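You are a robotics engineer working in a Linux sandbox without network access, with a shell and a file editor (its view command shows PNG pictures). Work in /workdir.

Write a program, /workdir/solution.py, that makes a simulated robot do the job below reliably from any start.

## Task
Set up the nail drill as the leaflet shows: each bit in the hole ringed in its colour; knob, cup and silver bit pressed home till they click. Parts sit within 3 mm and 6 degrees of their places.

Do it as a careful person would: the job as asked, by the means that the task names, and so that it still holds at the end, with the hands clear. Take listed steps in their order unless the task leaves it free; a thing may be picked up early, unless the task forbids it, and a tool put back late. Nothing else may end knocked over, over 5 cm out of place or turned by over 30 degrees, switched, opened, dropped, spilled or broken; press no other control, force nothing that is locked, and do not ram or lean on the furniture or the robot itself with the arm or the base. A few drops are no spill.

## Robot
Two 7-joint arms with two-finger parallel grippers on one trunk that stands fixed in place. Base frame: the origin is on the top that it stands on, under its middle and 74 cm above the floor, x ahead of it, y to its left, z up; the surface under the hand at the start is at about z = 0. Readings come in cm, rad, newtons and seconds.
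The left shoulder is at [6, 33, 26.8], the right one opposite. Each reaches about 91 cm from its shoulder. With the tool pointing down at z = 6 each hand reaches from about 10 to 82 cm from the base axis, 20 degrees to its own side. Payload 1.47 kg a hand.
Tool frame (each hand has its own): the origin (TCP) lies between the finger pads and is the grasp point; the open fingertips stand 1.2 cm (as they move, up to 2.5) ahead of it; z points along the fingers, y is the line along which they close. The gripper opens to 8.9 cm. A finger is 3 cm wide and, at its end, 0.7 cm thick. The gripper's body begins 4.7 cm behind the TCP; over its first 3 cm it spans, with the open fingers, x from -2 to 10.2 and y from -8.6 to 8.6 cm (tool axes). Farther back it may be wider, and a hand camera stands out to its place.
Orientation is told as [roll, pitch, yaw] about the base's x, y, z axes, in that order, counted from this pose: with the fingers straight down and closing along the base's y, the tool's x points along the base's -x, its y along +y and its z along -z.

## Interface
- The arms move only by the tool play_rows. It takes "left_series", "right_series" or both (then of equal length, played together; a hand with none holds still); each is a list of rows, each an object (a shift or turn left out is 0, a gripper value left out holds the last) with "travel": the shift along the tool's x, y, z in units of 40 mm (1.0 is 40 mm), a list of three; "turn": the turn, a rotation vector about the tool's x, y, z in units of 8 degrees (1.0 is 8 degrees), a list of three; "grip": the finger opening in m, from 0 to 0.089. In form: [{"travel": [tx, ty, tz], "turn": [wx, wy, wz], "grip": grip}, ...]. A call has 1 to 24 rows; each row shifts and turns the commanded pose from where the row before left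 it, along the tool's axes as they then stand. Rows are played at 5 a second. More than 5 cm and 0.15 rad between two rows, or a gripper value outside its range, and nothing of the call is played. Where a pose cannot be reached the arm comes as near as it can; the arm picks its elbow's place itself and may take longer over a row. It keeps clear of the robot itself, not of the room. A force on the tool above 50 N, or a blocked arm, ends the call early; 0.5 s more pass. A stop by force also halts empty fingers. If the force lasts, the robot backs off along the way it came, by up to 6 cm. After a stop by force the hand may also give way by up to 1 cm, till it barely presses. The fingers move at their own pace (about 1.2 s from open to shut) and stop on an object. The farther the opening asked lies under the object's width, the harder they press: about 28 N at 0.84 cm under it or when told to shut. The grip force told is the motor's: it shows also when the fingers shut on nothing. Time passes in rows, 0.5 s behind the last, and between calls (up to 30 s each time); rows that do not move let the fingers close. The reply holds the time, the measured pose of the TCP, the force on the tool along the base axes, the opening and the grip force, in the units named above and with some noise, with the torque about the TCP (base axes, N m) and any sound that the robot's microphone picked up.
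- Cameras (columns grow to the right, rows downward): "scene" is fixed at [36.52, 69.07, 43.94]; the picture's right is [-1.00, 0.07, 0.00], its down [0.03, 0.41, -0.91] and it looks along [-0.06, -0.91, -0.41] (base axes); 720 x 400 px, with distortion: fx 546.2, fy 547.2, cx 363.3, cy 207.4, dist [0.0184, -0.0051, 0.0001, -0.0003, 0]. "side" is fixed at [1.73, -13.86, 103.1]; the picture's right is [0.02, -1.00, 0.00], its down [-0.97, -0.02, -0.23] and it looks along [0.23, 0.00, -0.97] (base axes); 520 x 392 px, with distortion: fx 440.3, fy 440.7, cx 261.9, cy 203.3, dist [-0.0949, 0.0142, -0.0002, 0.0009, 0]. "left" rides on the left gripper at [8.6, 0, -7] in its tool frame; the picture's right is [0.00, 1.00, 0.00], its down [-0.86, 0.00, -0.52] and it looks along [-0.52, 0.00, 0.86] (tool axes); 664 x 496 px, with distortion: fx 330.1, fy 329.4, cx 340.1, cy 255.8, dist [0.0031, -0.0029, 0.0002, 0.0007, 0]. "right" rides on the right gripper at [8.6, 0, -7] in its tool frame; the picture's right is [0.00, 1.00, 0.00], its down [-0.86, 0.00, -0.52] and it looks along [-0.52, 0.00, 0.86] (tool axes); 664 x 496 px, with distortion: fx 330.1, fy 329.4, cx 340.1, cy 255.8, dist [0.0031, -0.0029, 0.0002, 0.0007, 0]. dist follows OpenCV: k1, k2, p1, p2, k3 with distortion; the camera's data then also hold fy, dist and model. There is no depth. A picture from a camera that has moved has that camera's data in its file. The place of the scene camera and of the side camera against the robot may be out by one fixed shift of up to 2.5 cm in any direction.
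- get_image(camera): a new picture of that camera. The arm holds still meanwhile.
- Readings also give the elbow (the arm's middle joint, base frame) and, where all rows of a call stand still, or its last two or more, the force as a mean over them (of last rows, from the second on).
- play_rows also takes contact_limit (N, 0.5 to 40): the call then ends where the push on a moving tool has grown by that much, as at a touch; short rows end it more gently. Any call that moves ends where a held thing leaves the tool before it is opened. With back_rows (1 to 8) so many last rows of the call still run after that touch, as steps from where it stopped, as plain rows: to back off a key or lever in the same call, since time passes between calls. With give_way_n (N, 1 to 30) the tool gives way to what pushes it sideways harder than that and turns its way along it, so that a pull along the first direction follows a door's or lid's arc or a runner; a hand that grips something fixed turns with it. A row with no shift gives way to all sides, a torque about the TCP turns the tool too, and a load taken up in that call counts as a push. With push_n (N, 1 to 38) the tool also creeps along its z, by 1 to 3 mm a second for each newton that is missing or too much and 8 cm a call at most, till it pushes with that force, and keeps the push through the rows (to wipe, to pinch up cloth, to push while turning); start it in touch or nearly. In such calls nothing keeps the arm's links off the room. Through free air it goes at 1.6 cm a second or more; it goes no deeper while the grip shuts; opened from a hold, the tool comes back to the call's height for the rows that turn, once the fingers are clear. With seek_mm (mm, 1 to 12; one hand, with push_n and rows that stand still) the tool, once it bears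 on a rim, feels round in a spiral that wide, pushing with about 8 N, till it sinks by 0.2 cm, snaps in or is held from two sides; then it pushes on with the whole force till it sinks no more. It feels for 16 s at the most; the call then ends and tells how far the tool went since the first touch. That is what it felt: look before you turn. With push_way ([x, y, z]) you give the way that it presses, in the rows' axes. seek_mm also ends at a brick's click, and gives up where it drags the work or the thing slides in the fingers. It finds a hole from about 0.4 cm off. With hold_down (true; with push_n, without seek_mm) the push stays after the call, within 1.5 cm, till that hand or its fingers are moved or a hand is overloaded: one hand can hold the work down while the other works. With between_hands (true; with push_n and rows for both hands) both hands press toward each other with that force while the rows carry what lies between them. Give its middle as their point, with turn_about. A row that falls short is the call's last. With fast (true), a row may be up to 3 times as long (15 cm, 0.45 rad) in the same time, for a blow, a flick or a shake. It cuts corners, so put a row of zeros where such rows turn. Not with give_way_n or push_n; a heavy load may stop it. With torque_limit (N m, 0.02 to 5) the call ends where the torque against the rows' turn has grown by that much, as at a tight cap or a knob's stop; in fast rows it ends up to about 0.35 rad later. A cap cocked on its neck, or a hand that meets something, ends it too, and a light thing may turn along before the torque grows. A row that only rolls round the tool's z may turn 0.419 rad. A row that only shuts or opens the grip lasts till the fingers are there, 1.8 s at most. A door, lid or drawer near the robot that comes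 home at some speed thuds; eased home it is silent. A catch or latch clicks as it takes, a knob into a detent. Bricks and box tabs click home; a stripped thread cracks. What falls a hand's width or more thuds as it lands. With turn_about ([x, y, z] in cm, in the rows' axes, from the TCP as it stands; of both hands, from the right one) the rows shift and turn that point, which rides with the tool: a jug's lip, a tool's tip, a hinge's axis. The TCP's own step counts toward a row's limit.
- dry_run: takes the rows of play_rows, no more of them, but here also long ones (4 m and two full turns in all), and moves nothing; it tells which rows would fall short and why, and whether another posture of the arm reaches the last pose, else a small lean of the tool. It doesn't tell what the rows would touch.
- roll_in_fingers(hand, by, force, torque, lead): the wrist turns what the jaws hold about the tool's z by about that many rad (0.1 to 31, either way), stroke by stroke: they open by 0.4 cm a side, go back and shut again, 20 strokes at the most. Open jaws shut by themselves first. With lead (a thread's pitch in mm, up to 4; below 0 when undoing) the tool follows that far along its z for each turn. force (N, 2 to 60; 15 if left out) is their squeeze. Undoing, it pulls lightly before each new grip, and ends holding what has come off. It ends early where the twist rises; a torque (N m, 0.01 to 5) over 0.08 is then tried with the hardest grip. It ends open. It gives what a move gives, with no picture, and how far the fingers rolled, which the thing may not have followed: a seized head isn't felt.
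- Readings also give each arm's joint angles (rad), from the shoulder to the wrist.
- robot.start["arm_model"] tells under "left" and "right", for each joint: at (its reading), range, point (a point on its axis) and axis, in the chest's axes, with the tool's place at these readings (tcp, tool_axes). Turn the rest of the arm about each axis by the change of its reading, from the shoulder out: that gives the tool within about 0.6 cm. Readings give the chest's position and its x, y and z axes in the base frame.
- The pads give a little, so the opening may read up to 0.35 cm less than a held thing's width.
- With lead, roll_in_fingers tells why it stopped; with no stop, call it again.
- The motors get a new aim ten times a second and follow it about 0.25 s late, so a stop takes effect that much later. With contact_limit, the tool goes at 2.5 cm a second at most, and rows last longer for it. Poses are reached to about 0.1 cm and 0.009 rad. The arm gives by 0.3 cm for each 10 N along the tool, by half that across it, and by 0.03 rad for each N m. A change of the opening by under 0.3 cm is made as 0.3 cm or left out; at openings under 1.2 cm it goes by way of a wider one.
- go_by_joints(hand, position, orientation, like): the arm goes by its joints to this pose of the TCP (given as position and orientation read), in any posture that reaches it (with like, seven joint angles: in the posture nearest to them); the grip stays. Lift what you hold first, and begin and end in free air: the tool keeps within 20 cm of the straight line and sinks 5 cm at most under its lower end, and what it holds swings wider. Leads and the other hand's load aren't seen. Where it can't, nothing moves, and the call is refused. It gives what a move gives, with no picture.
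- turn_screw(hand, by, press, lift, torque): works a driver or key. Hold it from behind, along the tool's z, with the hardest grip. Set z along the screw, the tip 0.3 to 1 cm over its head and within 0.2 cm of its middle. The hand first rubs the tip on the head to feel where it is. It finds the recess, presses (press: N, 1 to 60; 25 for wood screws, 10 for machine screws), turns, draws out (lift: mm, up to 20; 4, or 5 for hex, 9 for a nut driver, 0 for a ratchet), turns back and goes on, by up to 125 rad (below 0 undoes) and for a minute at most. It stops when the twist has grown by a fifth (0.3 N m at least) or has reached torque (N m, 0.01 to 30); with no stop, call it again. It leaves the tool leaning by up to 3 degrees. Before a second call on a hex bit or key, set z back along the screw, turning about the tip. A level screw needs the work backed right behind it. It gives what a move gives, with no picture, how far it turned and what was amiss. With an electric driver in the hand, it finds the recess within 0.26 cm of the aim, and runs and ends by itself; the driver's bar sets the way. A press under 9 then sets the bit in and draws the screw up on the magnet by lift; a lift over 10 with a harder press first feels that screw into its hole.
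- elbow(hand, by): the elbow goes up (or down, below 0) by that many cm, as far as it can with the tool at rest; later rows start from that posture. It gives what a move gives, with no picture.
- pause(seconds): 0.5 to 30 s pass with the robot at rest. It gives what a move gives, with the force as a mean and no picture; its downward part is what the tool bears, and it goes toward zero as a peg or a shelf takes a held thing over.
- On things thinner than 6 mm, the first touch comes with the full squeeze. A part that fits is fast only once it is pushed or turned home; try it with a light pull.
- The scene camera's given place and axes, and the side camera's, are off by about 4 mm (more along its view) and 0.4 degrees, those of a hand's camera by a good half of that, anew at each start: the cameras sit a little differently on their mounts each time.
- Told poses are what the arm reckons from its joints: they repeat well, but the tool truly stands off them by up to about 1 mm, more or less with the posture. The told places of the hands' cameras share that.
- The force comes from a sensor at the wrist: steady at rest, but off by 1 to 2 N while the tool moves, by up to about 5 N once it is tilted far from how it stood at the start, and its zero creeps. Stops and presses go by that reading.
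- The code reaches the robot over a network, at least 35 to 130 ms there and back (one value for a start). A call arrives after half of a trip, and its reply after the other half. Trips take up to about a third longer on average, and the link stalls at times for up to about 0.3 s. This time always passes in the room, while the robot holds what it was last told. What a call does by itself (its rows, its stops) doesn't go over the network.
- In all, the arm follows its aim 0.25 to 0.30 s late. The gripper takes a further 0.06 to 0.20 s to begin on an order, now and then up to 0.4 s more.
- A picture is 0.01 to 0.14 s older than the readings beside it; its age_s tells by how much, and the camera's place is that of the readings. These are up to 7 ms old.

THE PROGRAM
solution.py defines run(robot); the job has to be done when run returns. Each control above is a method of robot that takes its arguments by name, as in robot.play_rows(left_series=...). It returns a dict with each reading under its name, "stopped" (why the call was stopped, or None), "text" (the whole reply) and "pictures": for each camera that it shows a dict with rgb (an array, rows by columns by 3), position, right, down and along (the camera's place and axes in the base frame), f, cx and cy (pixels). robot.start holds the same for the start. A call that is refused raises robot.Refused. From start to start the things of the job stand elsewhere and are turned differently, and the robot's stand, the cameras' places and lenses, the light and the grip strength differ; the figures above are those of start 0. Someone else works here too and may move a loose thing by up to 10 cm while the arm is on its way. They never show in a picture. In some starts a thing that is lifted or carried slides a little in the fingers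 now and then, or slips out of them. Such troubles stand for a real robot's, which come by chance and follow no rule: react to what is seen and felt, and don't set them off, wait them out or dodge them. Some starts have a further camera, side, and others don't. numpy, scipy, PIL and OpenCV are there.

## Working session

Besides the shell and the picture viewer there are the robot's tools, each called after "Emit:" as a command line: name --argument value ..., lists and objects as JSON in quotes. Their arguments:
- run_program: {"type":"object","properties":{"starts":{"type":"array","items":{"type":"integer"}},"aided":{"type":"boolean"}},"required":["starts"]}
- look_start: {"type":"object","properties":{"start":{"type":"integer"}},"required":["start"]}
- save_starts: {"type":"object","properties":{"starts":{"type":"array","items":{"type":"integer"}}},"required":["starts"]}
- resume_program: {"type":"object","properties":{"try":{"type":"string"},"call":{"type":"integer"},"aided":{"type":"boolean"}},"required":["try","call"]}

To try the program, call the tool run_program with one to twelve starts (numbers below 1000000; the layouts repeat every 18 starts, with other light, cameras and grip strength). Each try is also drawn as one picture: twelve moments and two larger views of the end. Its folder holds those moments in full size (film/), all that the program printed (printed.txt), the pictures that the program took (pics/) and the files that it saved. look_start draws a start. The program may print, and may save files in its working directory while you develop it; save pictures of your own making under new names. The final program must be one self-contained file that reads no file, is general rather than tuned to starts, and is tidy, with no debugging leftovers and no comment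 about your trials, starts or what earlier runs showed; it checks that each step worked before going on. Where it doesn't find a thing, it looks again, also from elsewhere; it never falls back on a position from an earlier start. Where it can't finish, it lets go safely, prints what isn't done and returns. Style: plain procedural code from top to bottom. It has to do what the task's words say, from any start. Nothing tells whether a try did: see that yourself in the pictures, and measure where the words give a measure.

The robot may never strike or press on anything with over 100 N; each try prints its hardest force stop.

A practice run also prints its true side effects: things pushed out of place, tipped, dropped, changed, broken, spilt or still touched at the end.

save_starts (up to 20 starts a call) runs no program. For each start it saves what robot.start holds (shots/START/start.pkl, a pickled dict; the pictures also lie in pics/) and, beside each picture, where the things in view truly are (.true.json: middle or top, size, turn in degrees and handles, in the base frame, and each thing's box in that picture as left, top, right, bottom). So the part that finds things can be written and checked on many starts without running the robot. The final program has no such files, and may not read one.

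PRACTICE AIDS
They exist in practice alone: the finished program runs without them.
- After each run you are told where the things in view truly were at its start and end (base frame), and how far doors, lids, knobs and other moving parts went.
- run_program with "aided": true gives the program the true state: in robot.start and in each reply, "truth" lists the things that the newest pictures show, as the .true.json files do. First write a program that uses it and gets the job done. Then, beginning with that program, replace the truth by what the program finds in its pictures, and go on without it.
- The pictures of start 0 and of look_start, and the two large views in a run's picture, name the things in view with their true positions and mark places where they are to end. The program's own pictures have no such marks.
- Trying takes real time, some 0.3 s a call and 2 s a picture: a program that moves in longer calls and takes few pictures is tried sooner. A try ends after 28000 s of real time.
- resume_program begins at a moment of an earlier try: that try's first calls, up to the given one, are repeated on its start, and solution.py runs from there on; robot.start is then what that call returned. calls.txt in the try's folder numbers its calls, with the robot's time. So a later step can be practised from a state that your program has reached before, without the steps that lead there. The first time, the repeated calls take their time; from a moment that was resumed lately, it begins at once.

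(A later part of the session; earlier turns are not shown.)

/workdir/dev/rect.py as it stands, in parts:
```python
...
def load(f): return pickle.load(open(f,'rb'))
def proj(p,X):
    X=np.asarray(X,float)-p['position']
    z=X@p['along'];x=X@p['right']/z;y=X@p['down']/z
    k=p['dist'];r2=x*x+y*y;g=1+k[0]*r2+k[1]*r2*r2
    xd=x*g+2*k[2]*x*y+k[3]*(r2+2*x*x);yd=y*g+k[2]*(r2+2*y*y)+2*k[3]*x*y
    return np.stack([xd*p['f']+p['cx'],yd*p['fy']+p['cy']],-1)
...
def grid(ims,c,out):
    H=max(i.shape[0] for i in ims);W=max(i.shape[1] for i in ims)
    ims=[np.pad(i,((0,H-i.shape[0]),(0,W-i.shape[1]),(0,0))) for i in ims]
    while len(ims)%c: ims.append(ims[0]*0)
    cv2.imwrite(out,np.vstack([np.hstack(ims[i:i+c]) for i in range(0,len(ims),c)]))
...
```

View /workdir/v/a.png

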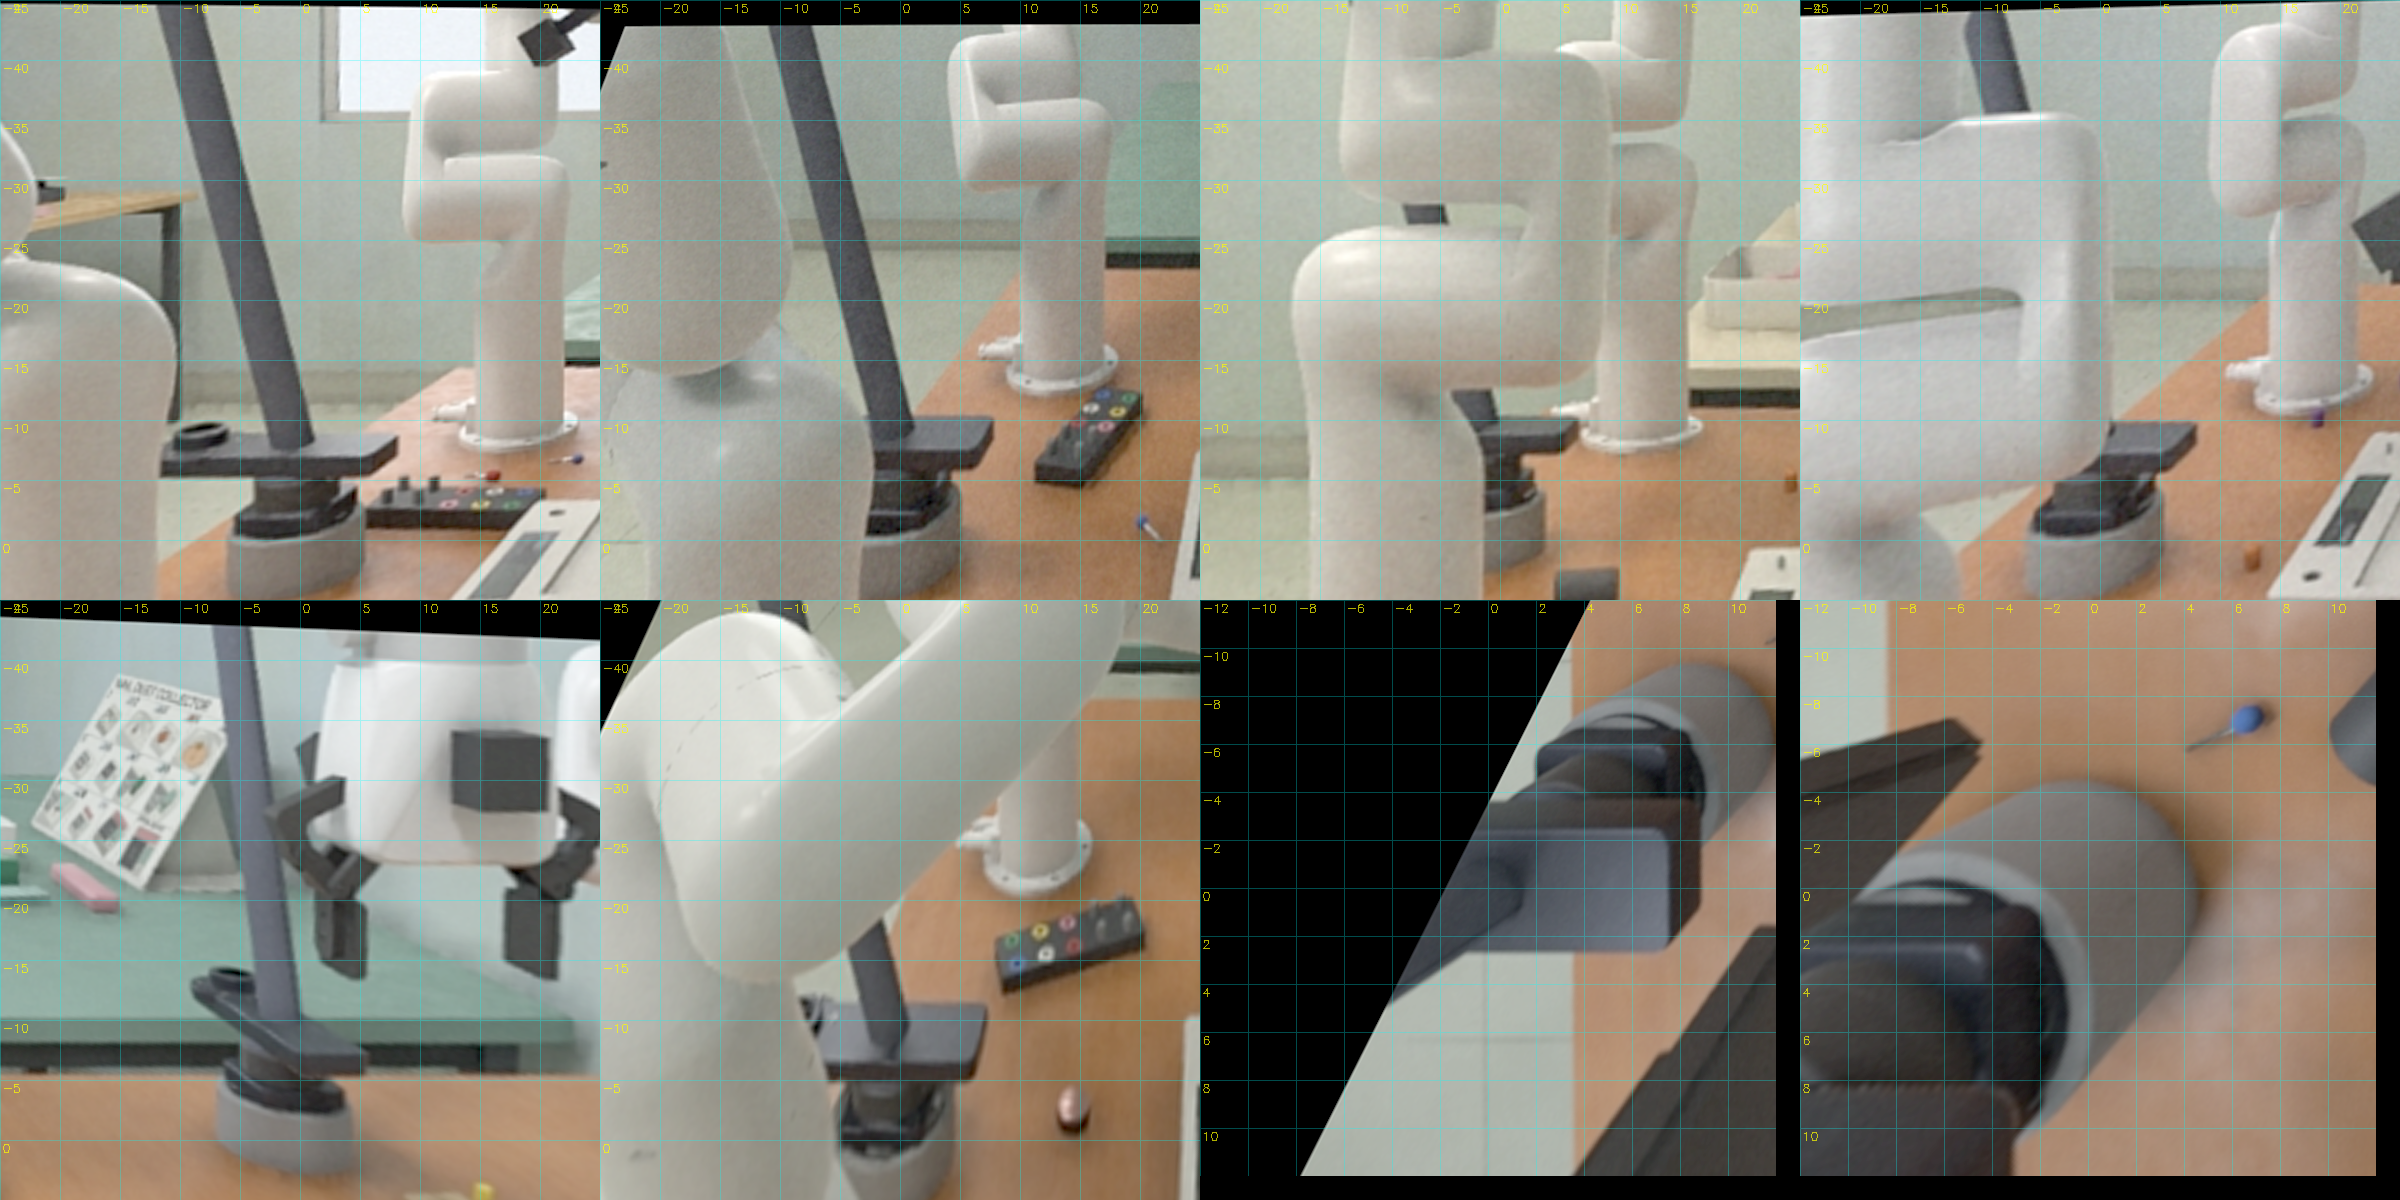

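```bash
cd /workdir/dev; cat > p1_kin.py <<'E'
"""Sets up the nail drill station as its leaflet shows. Lengths are in cm, angles in rad."""
import cv2
import numpy as np
from scipy import ndimage
from scipy.spatial.transform import Rotation

HANDS = ("left", "right")
X, Y, Z = np.eye(3)
TOOL_DOWN = np.diag([-1.0, 1.0, -1.0])
OPEN = 8.9
W = {}


# ---------------------------------------------------------------- geometry

def unit(v):
    return v / np.linalg.norm(v, axis=-1, keepdims=True)


def rot(vector):
    return Rotation.from_rotvec(vector).as_matrix()


def frame(place=(0, 0, 0), turn=(0, 0, 0)):
    """A pose from a place and a rotation vector or matrix."""
    pose = np.eye(4)
    pose[:3, :3] = rot(turn) if np.ndim(turn) == 1 else turn
    pose[:3, 3] = place
    return pose


def axis_frame(place, axis):
    """A pose whose z is the axis and whose y is level."""
    z = unit(np.asarray(axis, float))
    y = unit(np.cross(Z, z)) if abs(z[2]) < 0.999 else unit(np.cross(z, X))
    return frame(place, np.column_stack([np.cross(y, z), y, z]))


def inv(pose):
    return np.linalg.inv(pose)


def apply(pose, points):
    return np.asarray(points, float) @ np.swapaxes(pose[..., :3, :3], -1, -2) + (
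        pose[:3, 3] if pose.ndim == 2 else pose[:, None, :3, 3])


def shifted(pose, shift):
    pose = pose.copy()
    pose[..., :3, 3] += shift
    return pose


def turn_between(a, b):
    return Rotation.from_matrix(b[..., :3, :3] @ np.swapaxes(a[..., :3, :3], -1, -2)).as_rotvec()


def between(a, b, share):
    return frame(a[:3, 3] + share * (b[:3, 3] - a[:3, 3]), rot(share * turn_between(a, b)) @ a[:3, :3])


def yaw_of(pose):
    return np.arctan2(pose[1, 0], pose[0, 0])


def wrap(angle):
    return (angle + np.pi) % (2 * np.pi) - np.pi


# ---------------------------------------------------------------- the arms

# Balls that cover an upright arm: link, place from the shoulder, radius.
ARM_BALLS = np.array([
    (1, 0, 0, -7, 5), (1, 0, 0, 0, 5), (1, 0, 4, 0, 5),
    (2, 0, 8, 0, 5), (2, 0, 8, 7, 5), (2, 0, 8, 13, 5), (2, 0, 4, 13, 5), (2, 0, 0, 14, 5),
    (3, 0, 0, 19, 4.8), (3, 2, 0, 24, 4.8), (3, 5.2, 0, 29.3, 5), (3, 5.2, 3, 29.3, 5),
    (4, 5.2, 7, 29.3, 4.8), (4, 1.5, 7, 34, 4.8), (4, -2.5, 6, 39, 4.8), (4, -2.5, 1, 40, 4.8),
    (4, -2.5, 0, 45, 4.6), (5, -2.5, 0, 50, 4.4), (5, -2.5, 4, 54, 3.8), (5, -2.5, 6.5, 59, 3.6),
    (5, -2.5, 6, 63.5, 4.2), (6, -2.5, 0, 63.5, 4.6), (6, -6.5, 0, 63.5, 4.6), (6, -10.1, 0, 61, 4.4),
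    (6, -10.1, 0, 65, 4.4), (6, -10.1, 0, 69, 4.4)])
# Balls that cover the gripper's body and its camera, in the tool frame.
BODY_BALLS = np.array(
    [(0, 0, -16, 4.4), (0, 1.6, -12, 4), (0, -1.6, -12, 4)]
    + [(0, y, -8, 3.2) for y in (-2.7, 0, 2.7)] + [(0, y, -6.2, 1.9) for y in (-3.6, 0, 3.6)]
    + [(-4.4, y, z, 1.9) for y in (-1, 1) for z in (-9, -12)]
    + [(8.6, 0, -7, 2.0), (9.6, 0, -8.6, 2.0), (6.5, 0, -9.5, 1.1), (4.6, 0, -10.7, 1.1)])


def fingertip(width):
    """How far the fingertips stand ahead of the TCP at an opening."""
    return np.sqrt(30.25 - (width / 2 - 0.9) ** 2) - 2.98


def hand_balls(width):
    """Balls that cover the hand at an opening, in the tool frame; the fingers come last."""
    tip, y = fingertip(width), width / 2
    finger = [(x, y + 0.33, tip - z, 0.33) for x in (-1.25, -0.62, 0, 0.62, 1.25) for z in (0.33, 1.0, 1.8, 2.7, 3.6)]
    finger += [(x, y + 0.85, tip - z, 0.5) for x in (-0.4, 0.4) for z in (1.3, 2.2, 3.2)]
    finger += [(x, y + 1.2, tip - 4.8, 0.9) for x in (-0.7, 0.7)]
    finger += [(0, y + 2.8, tip - 6.0, 1.2), (0, 5.0 + 0.42 * width * (1 - width / 33), tip - 7.4, 1.3)]
    finger = np.array(finger)
    return np.vstack([BODY_BALLS, finger, finger * (1, -1, 1, 1)])


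def link_poses(hand, q):
    """How each link stands against the upright arm, for many postures at once."""
    arm = W["arm"][hand]
    q = np.atleast_2d(q)
    step = np.tile(np.eye(4), (len(q), 7, 1, 1))
    step[..., :3, :3] += np.sin(q)[..., None, None] * arm["k"] + (1 - np.cos(q))[..., None, None] * arm["kk"]
    step[..., :3, 3] = arm["point"] - (step[..., :3, :3] @ arm["point"][..., None])[..., 0]
    for i in range(1, 7):
        step[:, i] = step[:, i - 1] @ step[:, i]
    return step


def read_arms(start):
    """Turns the told arm model back to the upright posture."""
    W["arm"] = {}
    for hand in HANDS:
        told = start["arm_model"][hand]
        axis, point = unit(np.array(told["axis"])), np.array(told["point"]) + start["chest position"]
        tool = frame(np.add(told["tcp"], start["chest position"]),
                     Rotation.from_matrix(np.transpose(told["tool_axes"])).as_matrix())
        for i in range(7):
            back = frame(point[i]) @ frame(turn=-told["at"][i] * axis[i]) @ frame(-point[i])
            axis[i + 1:], point[i + 1:] = axis[i + 1:] @ back[:3, :3].T, apply(back, point[i + 1:])
            tool = back @ tool
        k = np.array([np.cross(np.eye(3), a) for a in axis])
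        W["arm"][hand] = dict(axis=axis, point=point, tool=tool, k=k, kk=k @ k, range=np.array(told["range"]).T)


def tool_poses(hand, q):
    return link_poses(hand, q)[:, 6] @ W["arm"][hand]["tool"]


def arm_balls(hand, links):
    centres = np.c_[ARM_BALLS[:, 1:4] + W["arm"][hand]["point"][0], np.ones(len(ARM_BALLS))]
    return (links[:, ARM_BALLS[:, 0].astype(int) - 1] @ centres[..., None])[..., :3, 0]
E
python3 - <<'E'
exec(open('p1_kin.py').read())
from rect import *
ims=[]
for st,cam in ((0,'side'),(1,'side'),(2,'side'),(6,'side'),(12,'scene'),(13,'scene'),(7,'side'),(10,'side'),(16,'scene')):
    s=load(f'../shots/{st}/start.pkl');read_arms(s)
    p=s['pictures'][cam];im=p['rgb'][:,:,::-1].copy()
    for h in HANDS:
        q=s[h+'_joint angles'];L=link_poses(h,q)
        hb=hand_balls(8.9)
        c=np.vstack([arm_balls(h,L)[0],apply(tool_poses(h,q)[0],hb[:,:3])]);r=np.r_[ARM_BALLS[:,4],hb[:,3]]
        for i,(a,b) in enumerate(zip(c,r)):
            z=(a-p['position'])@p['along']
            if z>5:
                uv=proj(p,a)
                if np.abs(uv).max()<1500: cv2.circle(im,tuple(uv.round().astype(int)),int(b*p['f']/z),[(0,0,255),(0,255,0),(255,0,0)][int(ARM_BALLS[i,0])%3] if i<len(ARM_BALLS) else (255,0,255),1)
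    ims.append(im[:,:640])
grid(ims,3,'../v/a.png')
E
```

```text
(no output)
```

View /workdir/v/a.png

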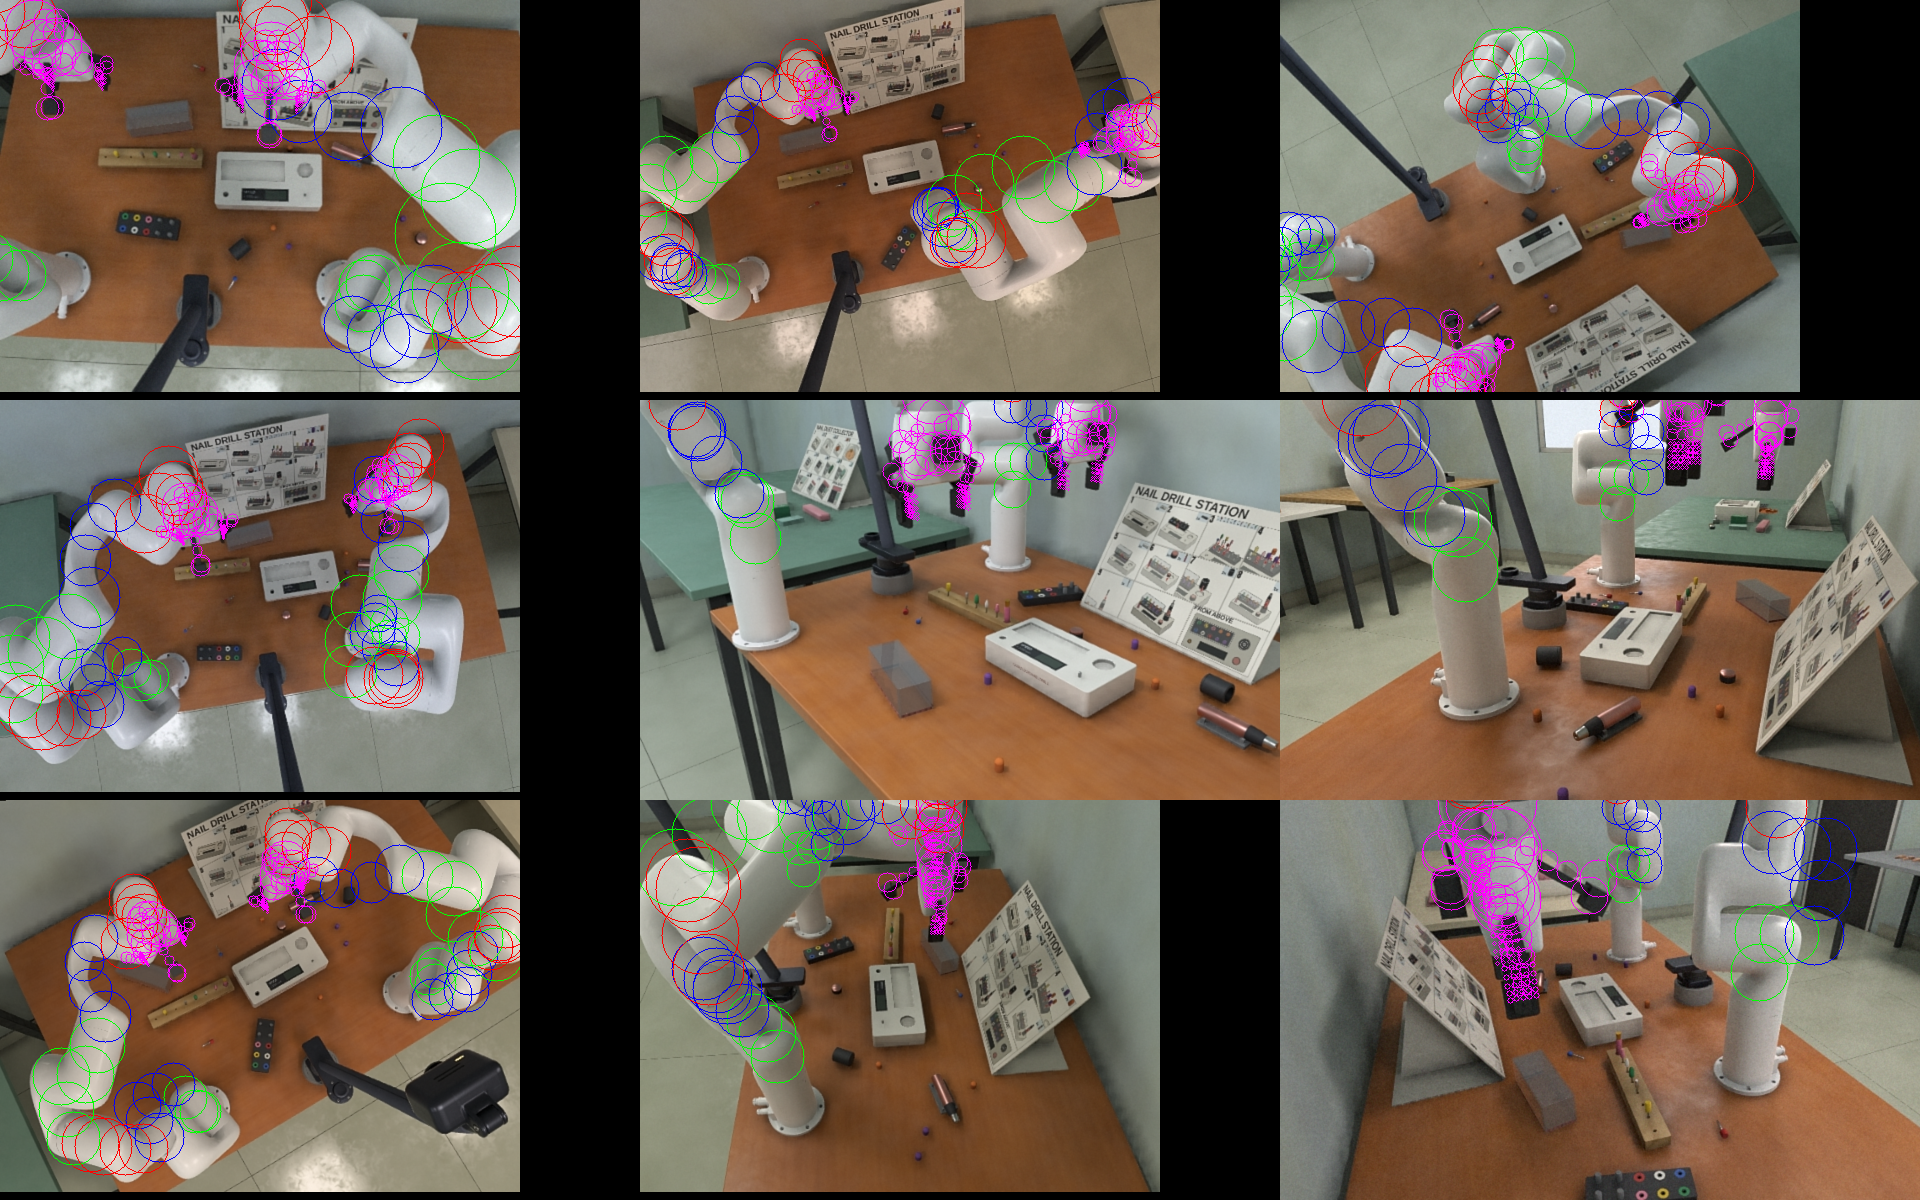

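```bash
cd /workdir/dev; python3 - <<'E'
exec(open('p1_kin.py').read())
from rect import *
np.set_printoptions(suppress=True,precision=3,linewidth=200)
ims=[]
for st in range(18):
    s=load(f'../shots/{st}/start.pkl')
    for h in HANDS:
        p=s['pictures'][h]
        T=frame(s[h+'_position'],Rotation.from_euler('xyz',s[h+'_orientation']).as_matrix()@TOOL_DOWN)
        M=inv(T)@frame(p['position'],np.c_[p['right'],p['down'],p['along']])
        im=p['rgb'].astype(float)
        hsv=cv2.cvtColor(p['rgb'],cv2.COLOR_RGB2HSV)
        tb=(hsv[...,0]>4)&(hsv[...,0]<20)&(hsv[...,1]>100)
        wh=(hsv[...,1]<50)&(hsv[...,2]>np.percentile(hsv[...,2],90))
        nz=np.median(np.abs(im-cv2.GaussianBlur(im,(0,0),2))[tb])
        if st<9: print(st,h[0],M[:3,3],M[:3,2],p['f'],p['cx'],p['cy'],p['rgb'].shape[:2],'tab',np.median(im[tb],0),'wh',np.median(im[wh],0) if wh.sum()>500 else '',round(nz,2))
        ims.append(cv2.resize(p['rgb'][:,:,::-1],None,fx=.35,fy=.35,interpolation=cv2.INTER_AREA))
grid(ims,8,'../v/a.png')
E
```

```text
0 l [ 8.57  -0.011 -7.08 ] [-0.517 -0.002  0.856] 330.1 340.1 255.8 (496, 664) tab [123.  82.  51.] wh [159. 169. 168.] 0.72
0 r [ 8.596 -0.016 -6.947] [-0.516 -0.002  0.857] 330.1 340.1 255.8 (496, 664) tab [97. 62. 37.] wh [151. 154. 151.] 0.65
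1 l [ 8.567  0.014 -7.041] [-0.519 -0.     0.855] 330.1 340.1 255.8 (496, 664) tab [123.  75.  42.] wh [190. 181. 166.] 0.8
1 r [ 8.54  -0.036 -6.95 ] [-0.518 -0.001  0.855] 330.1 340.1 255.8 (496, 664) tab [255. 177.  99.] wh  0.79
2 l [ 8.576 -0.001 -7.097] [-0.516  0.     0.857] 330.1 340.1 255.8 (496, 664) tab [117.  78.  47.] wh [161. 171. 168.] 1.19
2 r [ 8.556  0.05  -6.927] [-0.516  0.     0.857] 330.1 340.1 255.8 (496, 664) tab [128.  83.  50.] wh [175. 179. 174.] 0.71
3 l [ 8.56 -0.05 -7.07] [-0.517  0.001  0.856] 330.1 340.1 255.8 (496, 664) tab [133.  87.  49.] wh [155. 160. 154.] 0.63
3 r [ 8.62 -0.03 -6.94] [-0.516  0.     0.857] 330.1 340.1 255.8 (496, 664) tab [135.  77.  41.] wh [200. 185. 165.] 0.81
4 l [ 8.58  0.   -7.07] [-0.516  0.002  0.856] 330.1 340.1 255.8 (496, 664) tab [136.  81.  45.] wh [176. 164. 149.] 1.38
4 r [ 8.555  0.02  -6.967] [-0.515  0.003  0.857] 330.1 340.1 255.8 (496, 664) tab [103.  62.  33.] wh [159. 153. 137.] 0.69
5 l [ 8.556  0.006 -7.117] [-0.516 -0.     0.857] 330.1 340.1 255.8 (496, 664) tab [132.  80.  44.] wh [184. 176. 160.] 1.11
5 r [ 8.6   -0.024 -6.95 ] [-0.516 -0.     0.857] 330.1 340.1 255.8 (496, 664) tab [123.  70.  35.] wh [172. 160. 142.] 1.25
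6 l [ 8.54   0.014 -7.06 ] [-0.516  0.001  0.857] 330.1 340.1 255.8 (496, 664) tab [132.  79.  47.] wh [180. 171. 166.] 0.64
6 r [ 8.56 -0.02 -6.93] [-0.516  0.002  0.857] 330.1 340.1 255.8 (496, 664) tab [112.  72.  43.] wh [143. 147. 146.] 0.61
7 l [ 8.56 -0.02 -7.05] [-0.516  0.001  0.857] 330.1 340.1 255.8 (496, 664) tab [121.  74.  41.] wh [165. 161. 147.] 0.71
7 r [ 8.59   0.007 -6.96 ] [-0.515 -0.001  0.857] 330.1 340.1 255.8 (496, 664) tab [135.  83.  47.] wh [192. 186. 172.] 1.07
8 l [ 8.54  -0.003 -7.06 ] [-0.518 -0.     0.856] 330.1 340.1 255.8 (496, 664) tab [121.  72.  37.] wh [168. 160. 139.] 0.81
8 r [ 8.6    0.011 -6.91 ] [-0.518 -0.002  0.856] 330.1 340.1 255.8 (496, 664) tab [122.  65.  30.] wh  1.21
```

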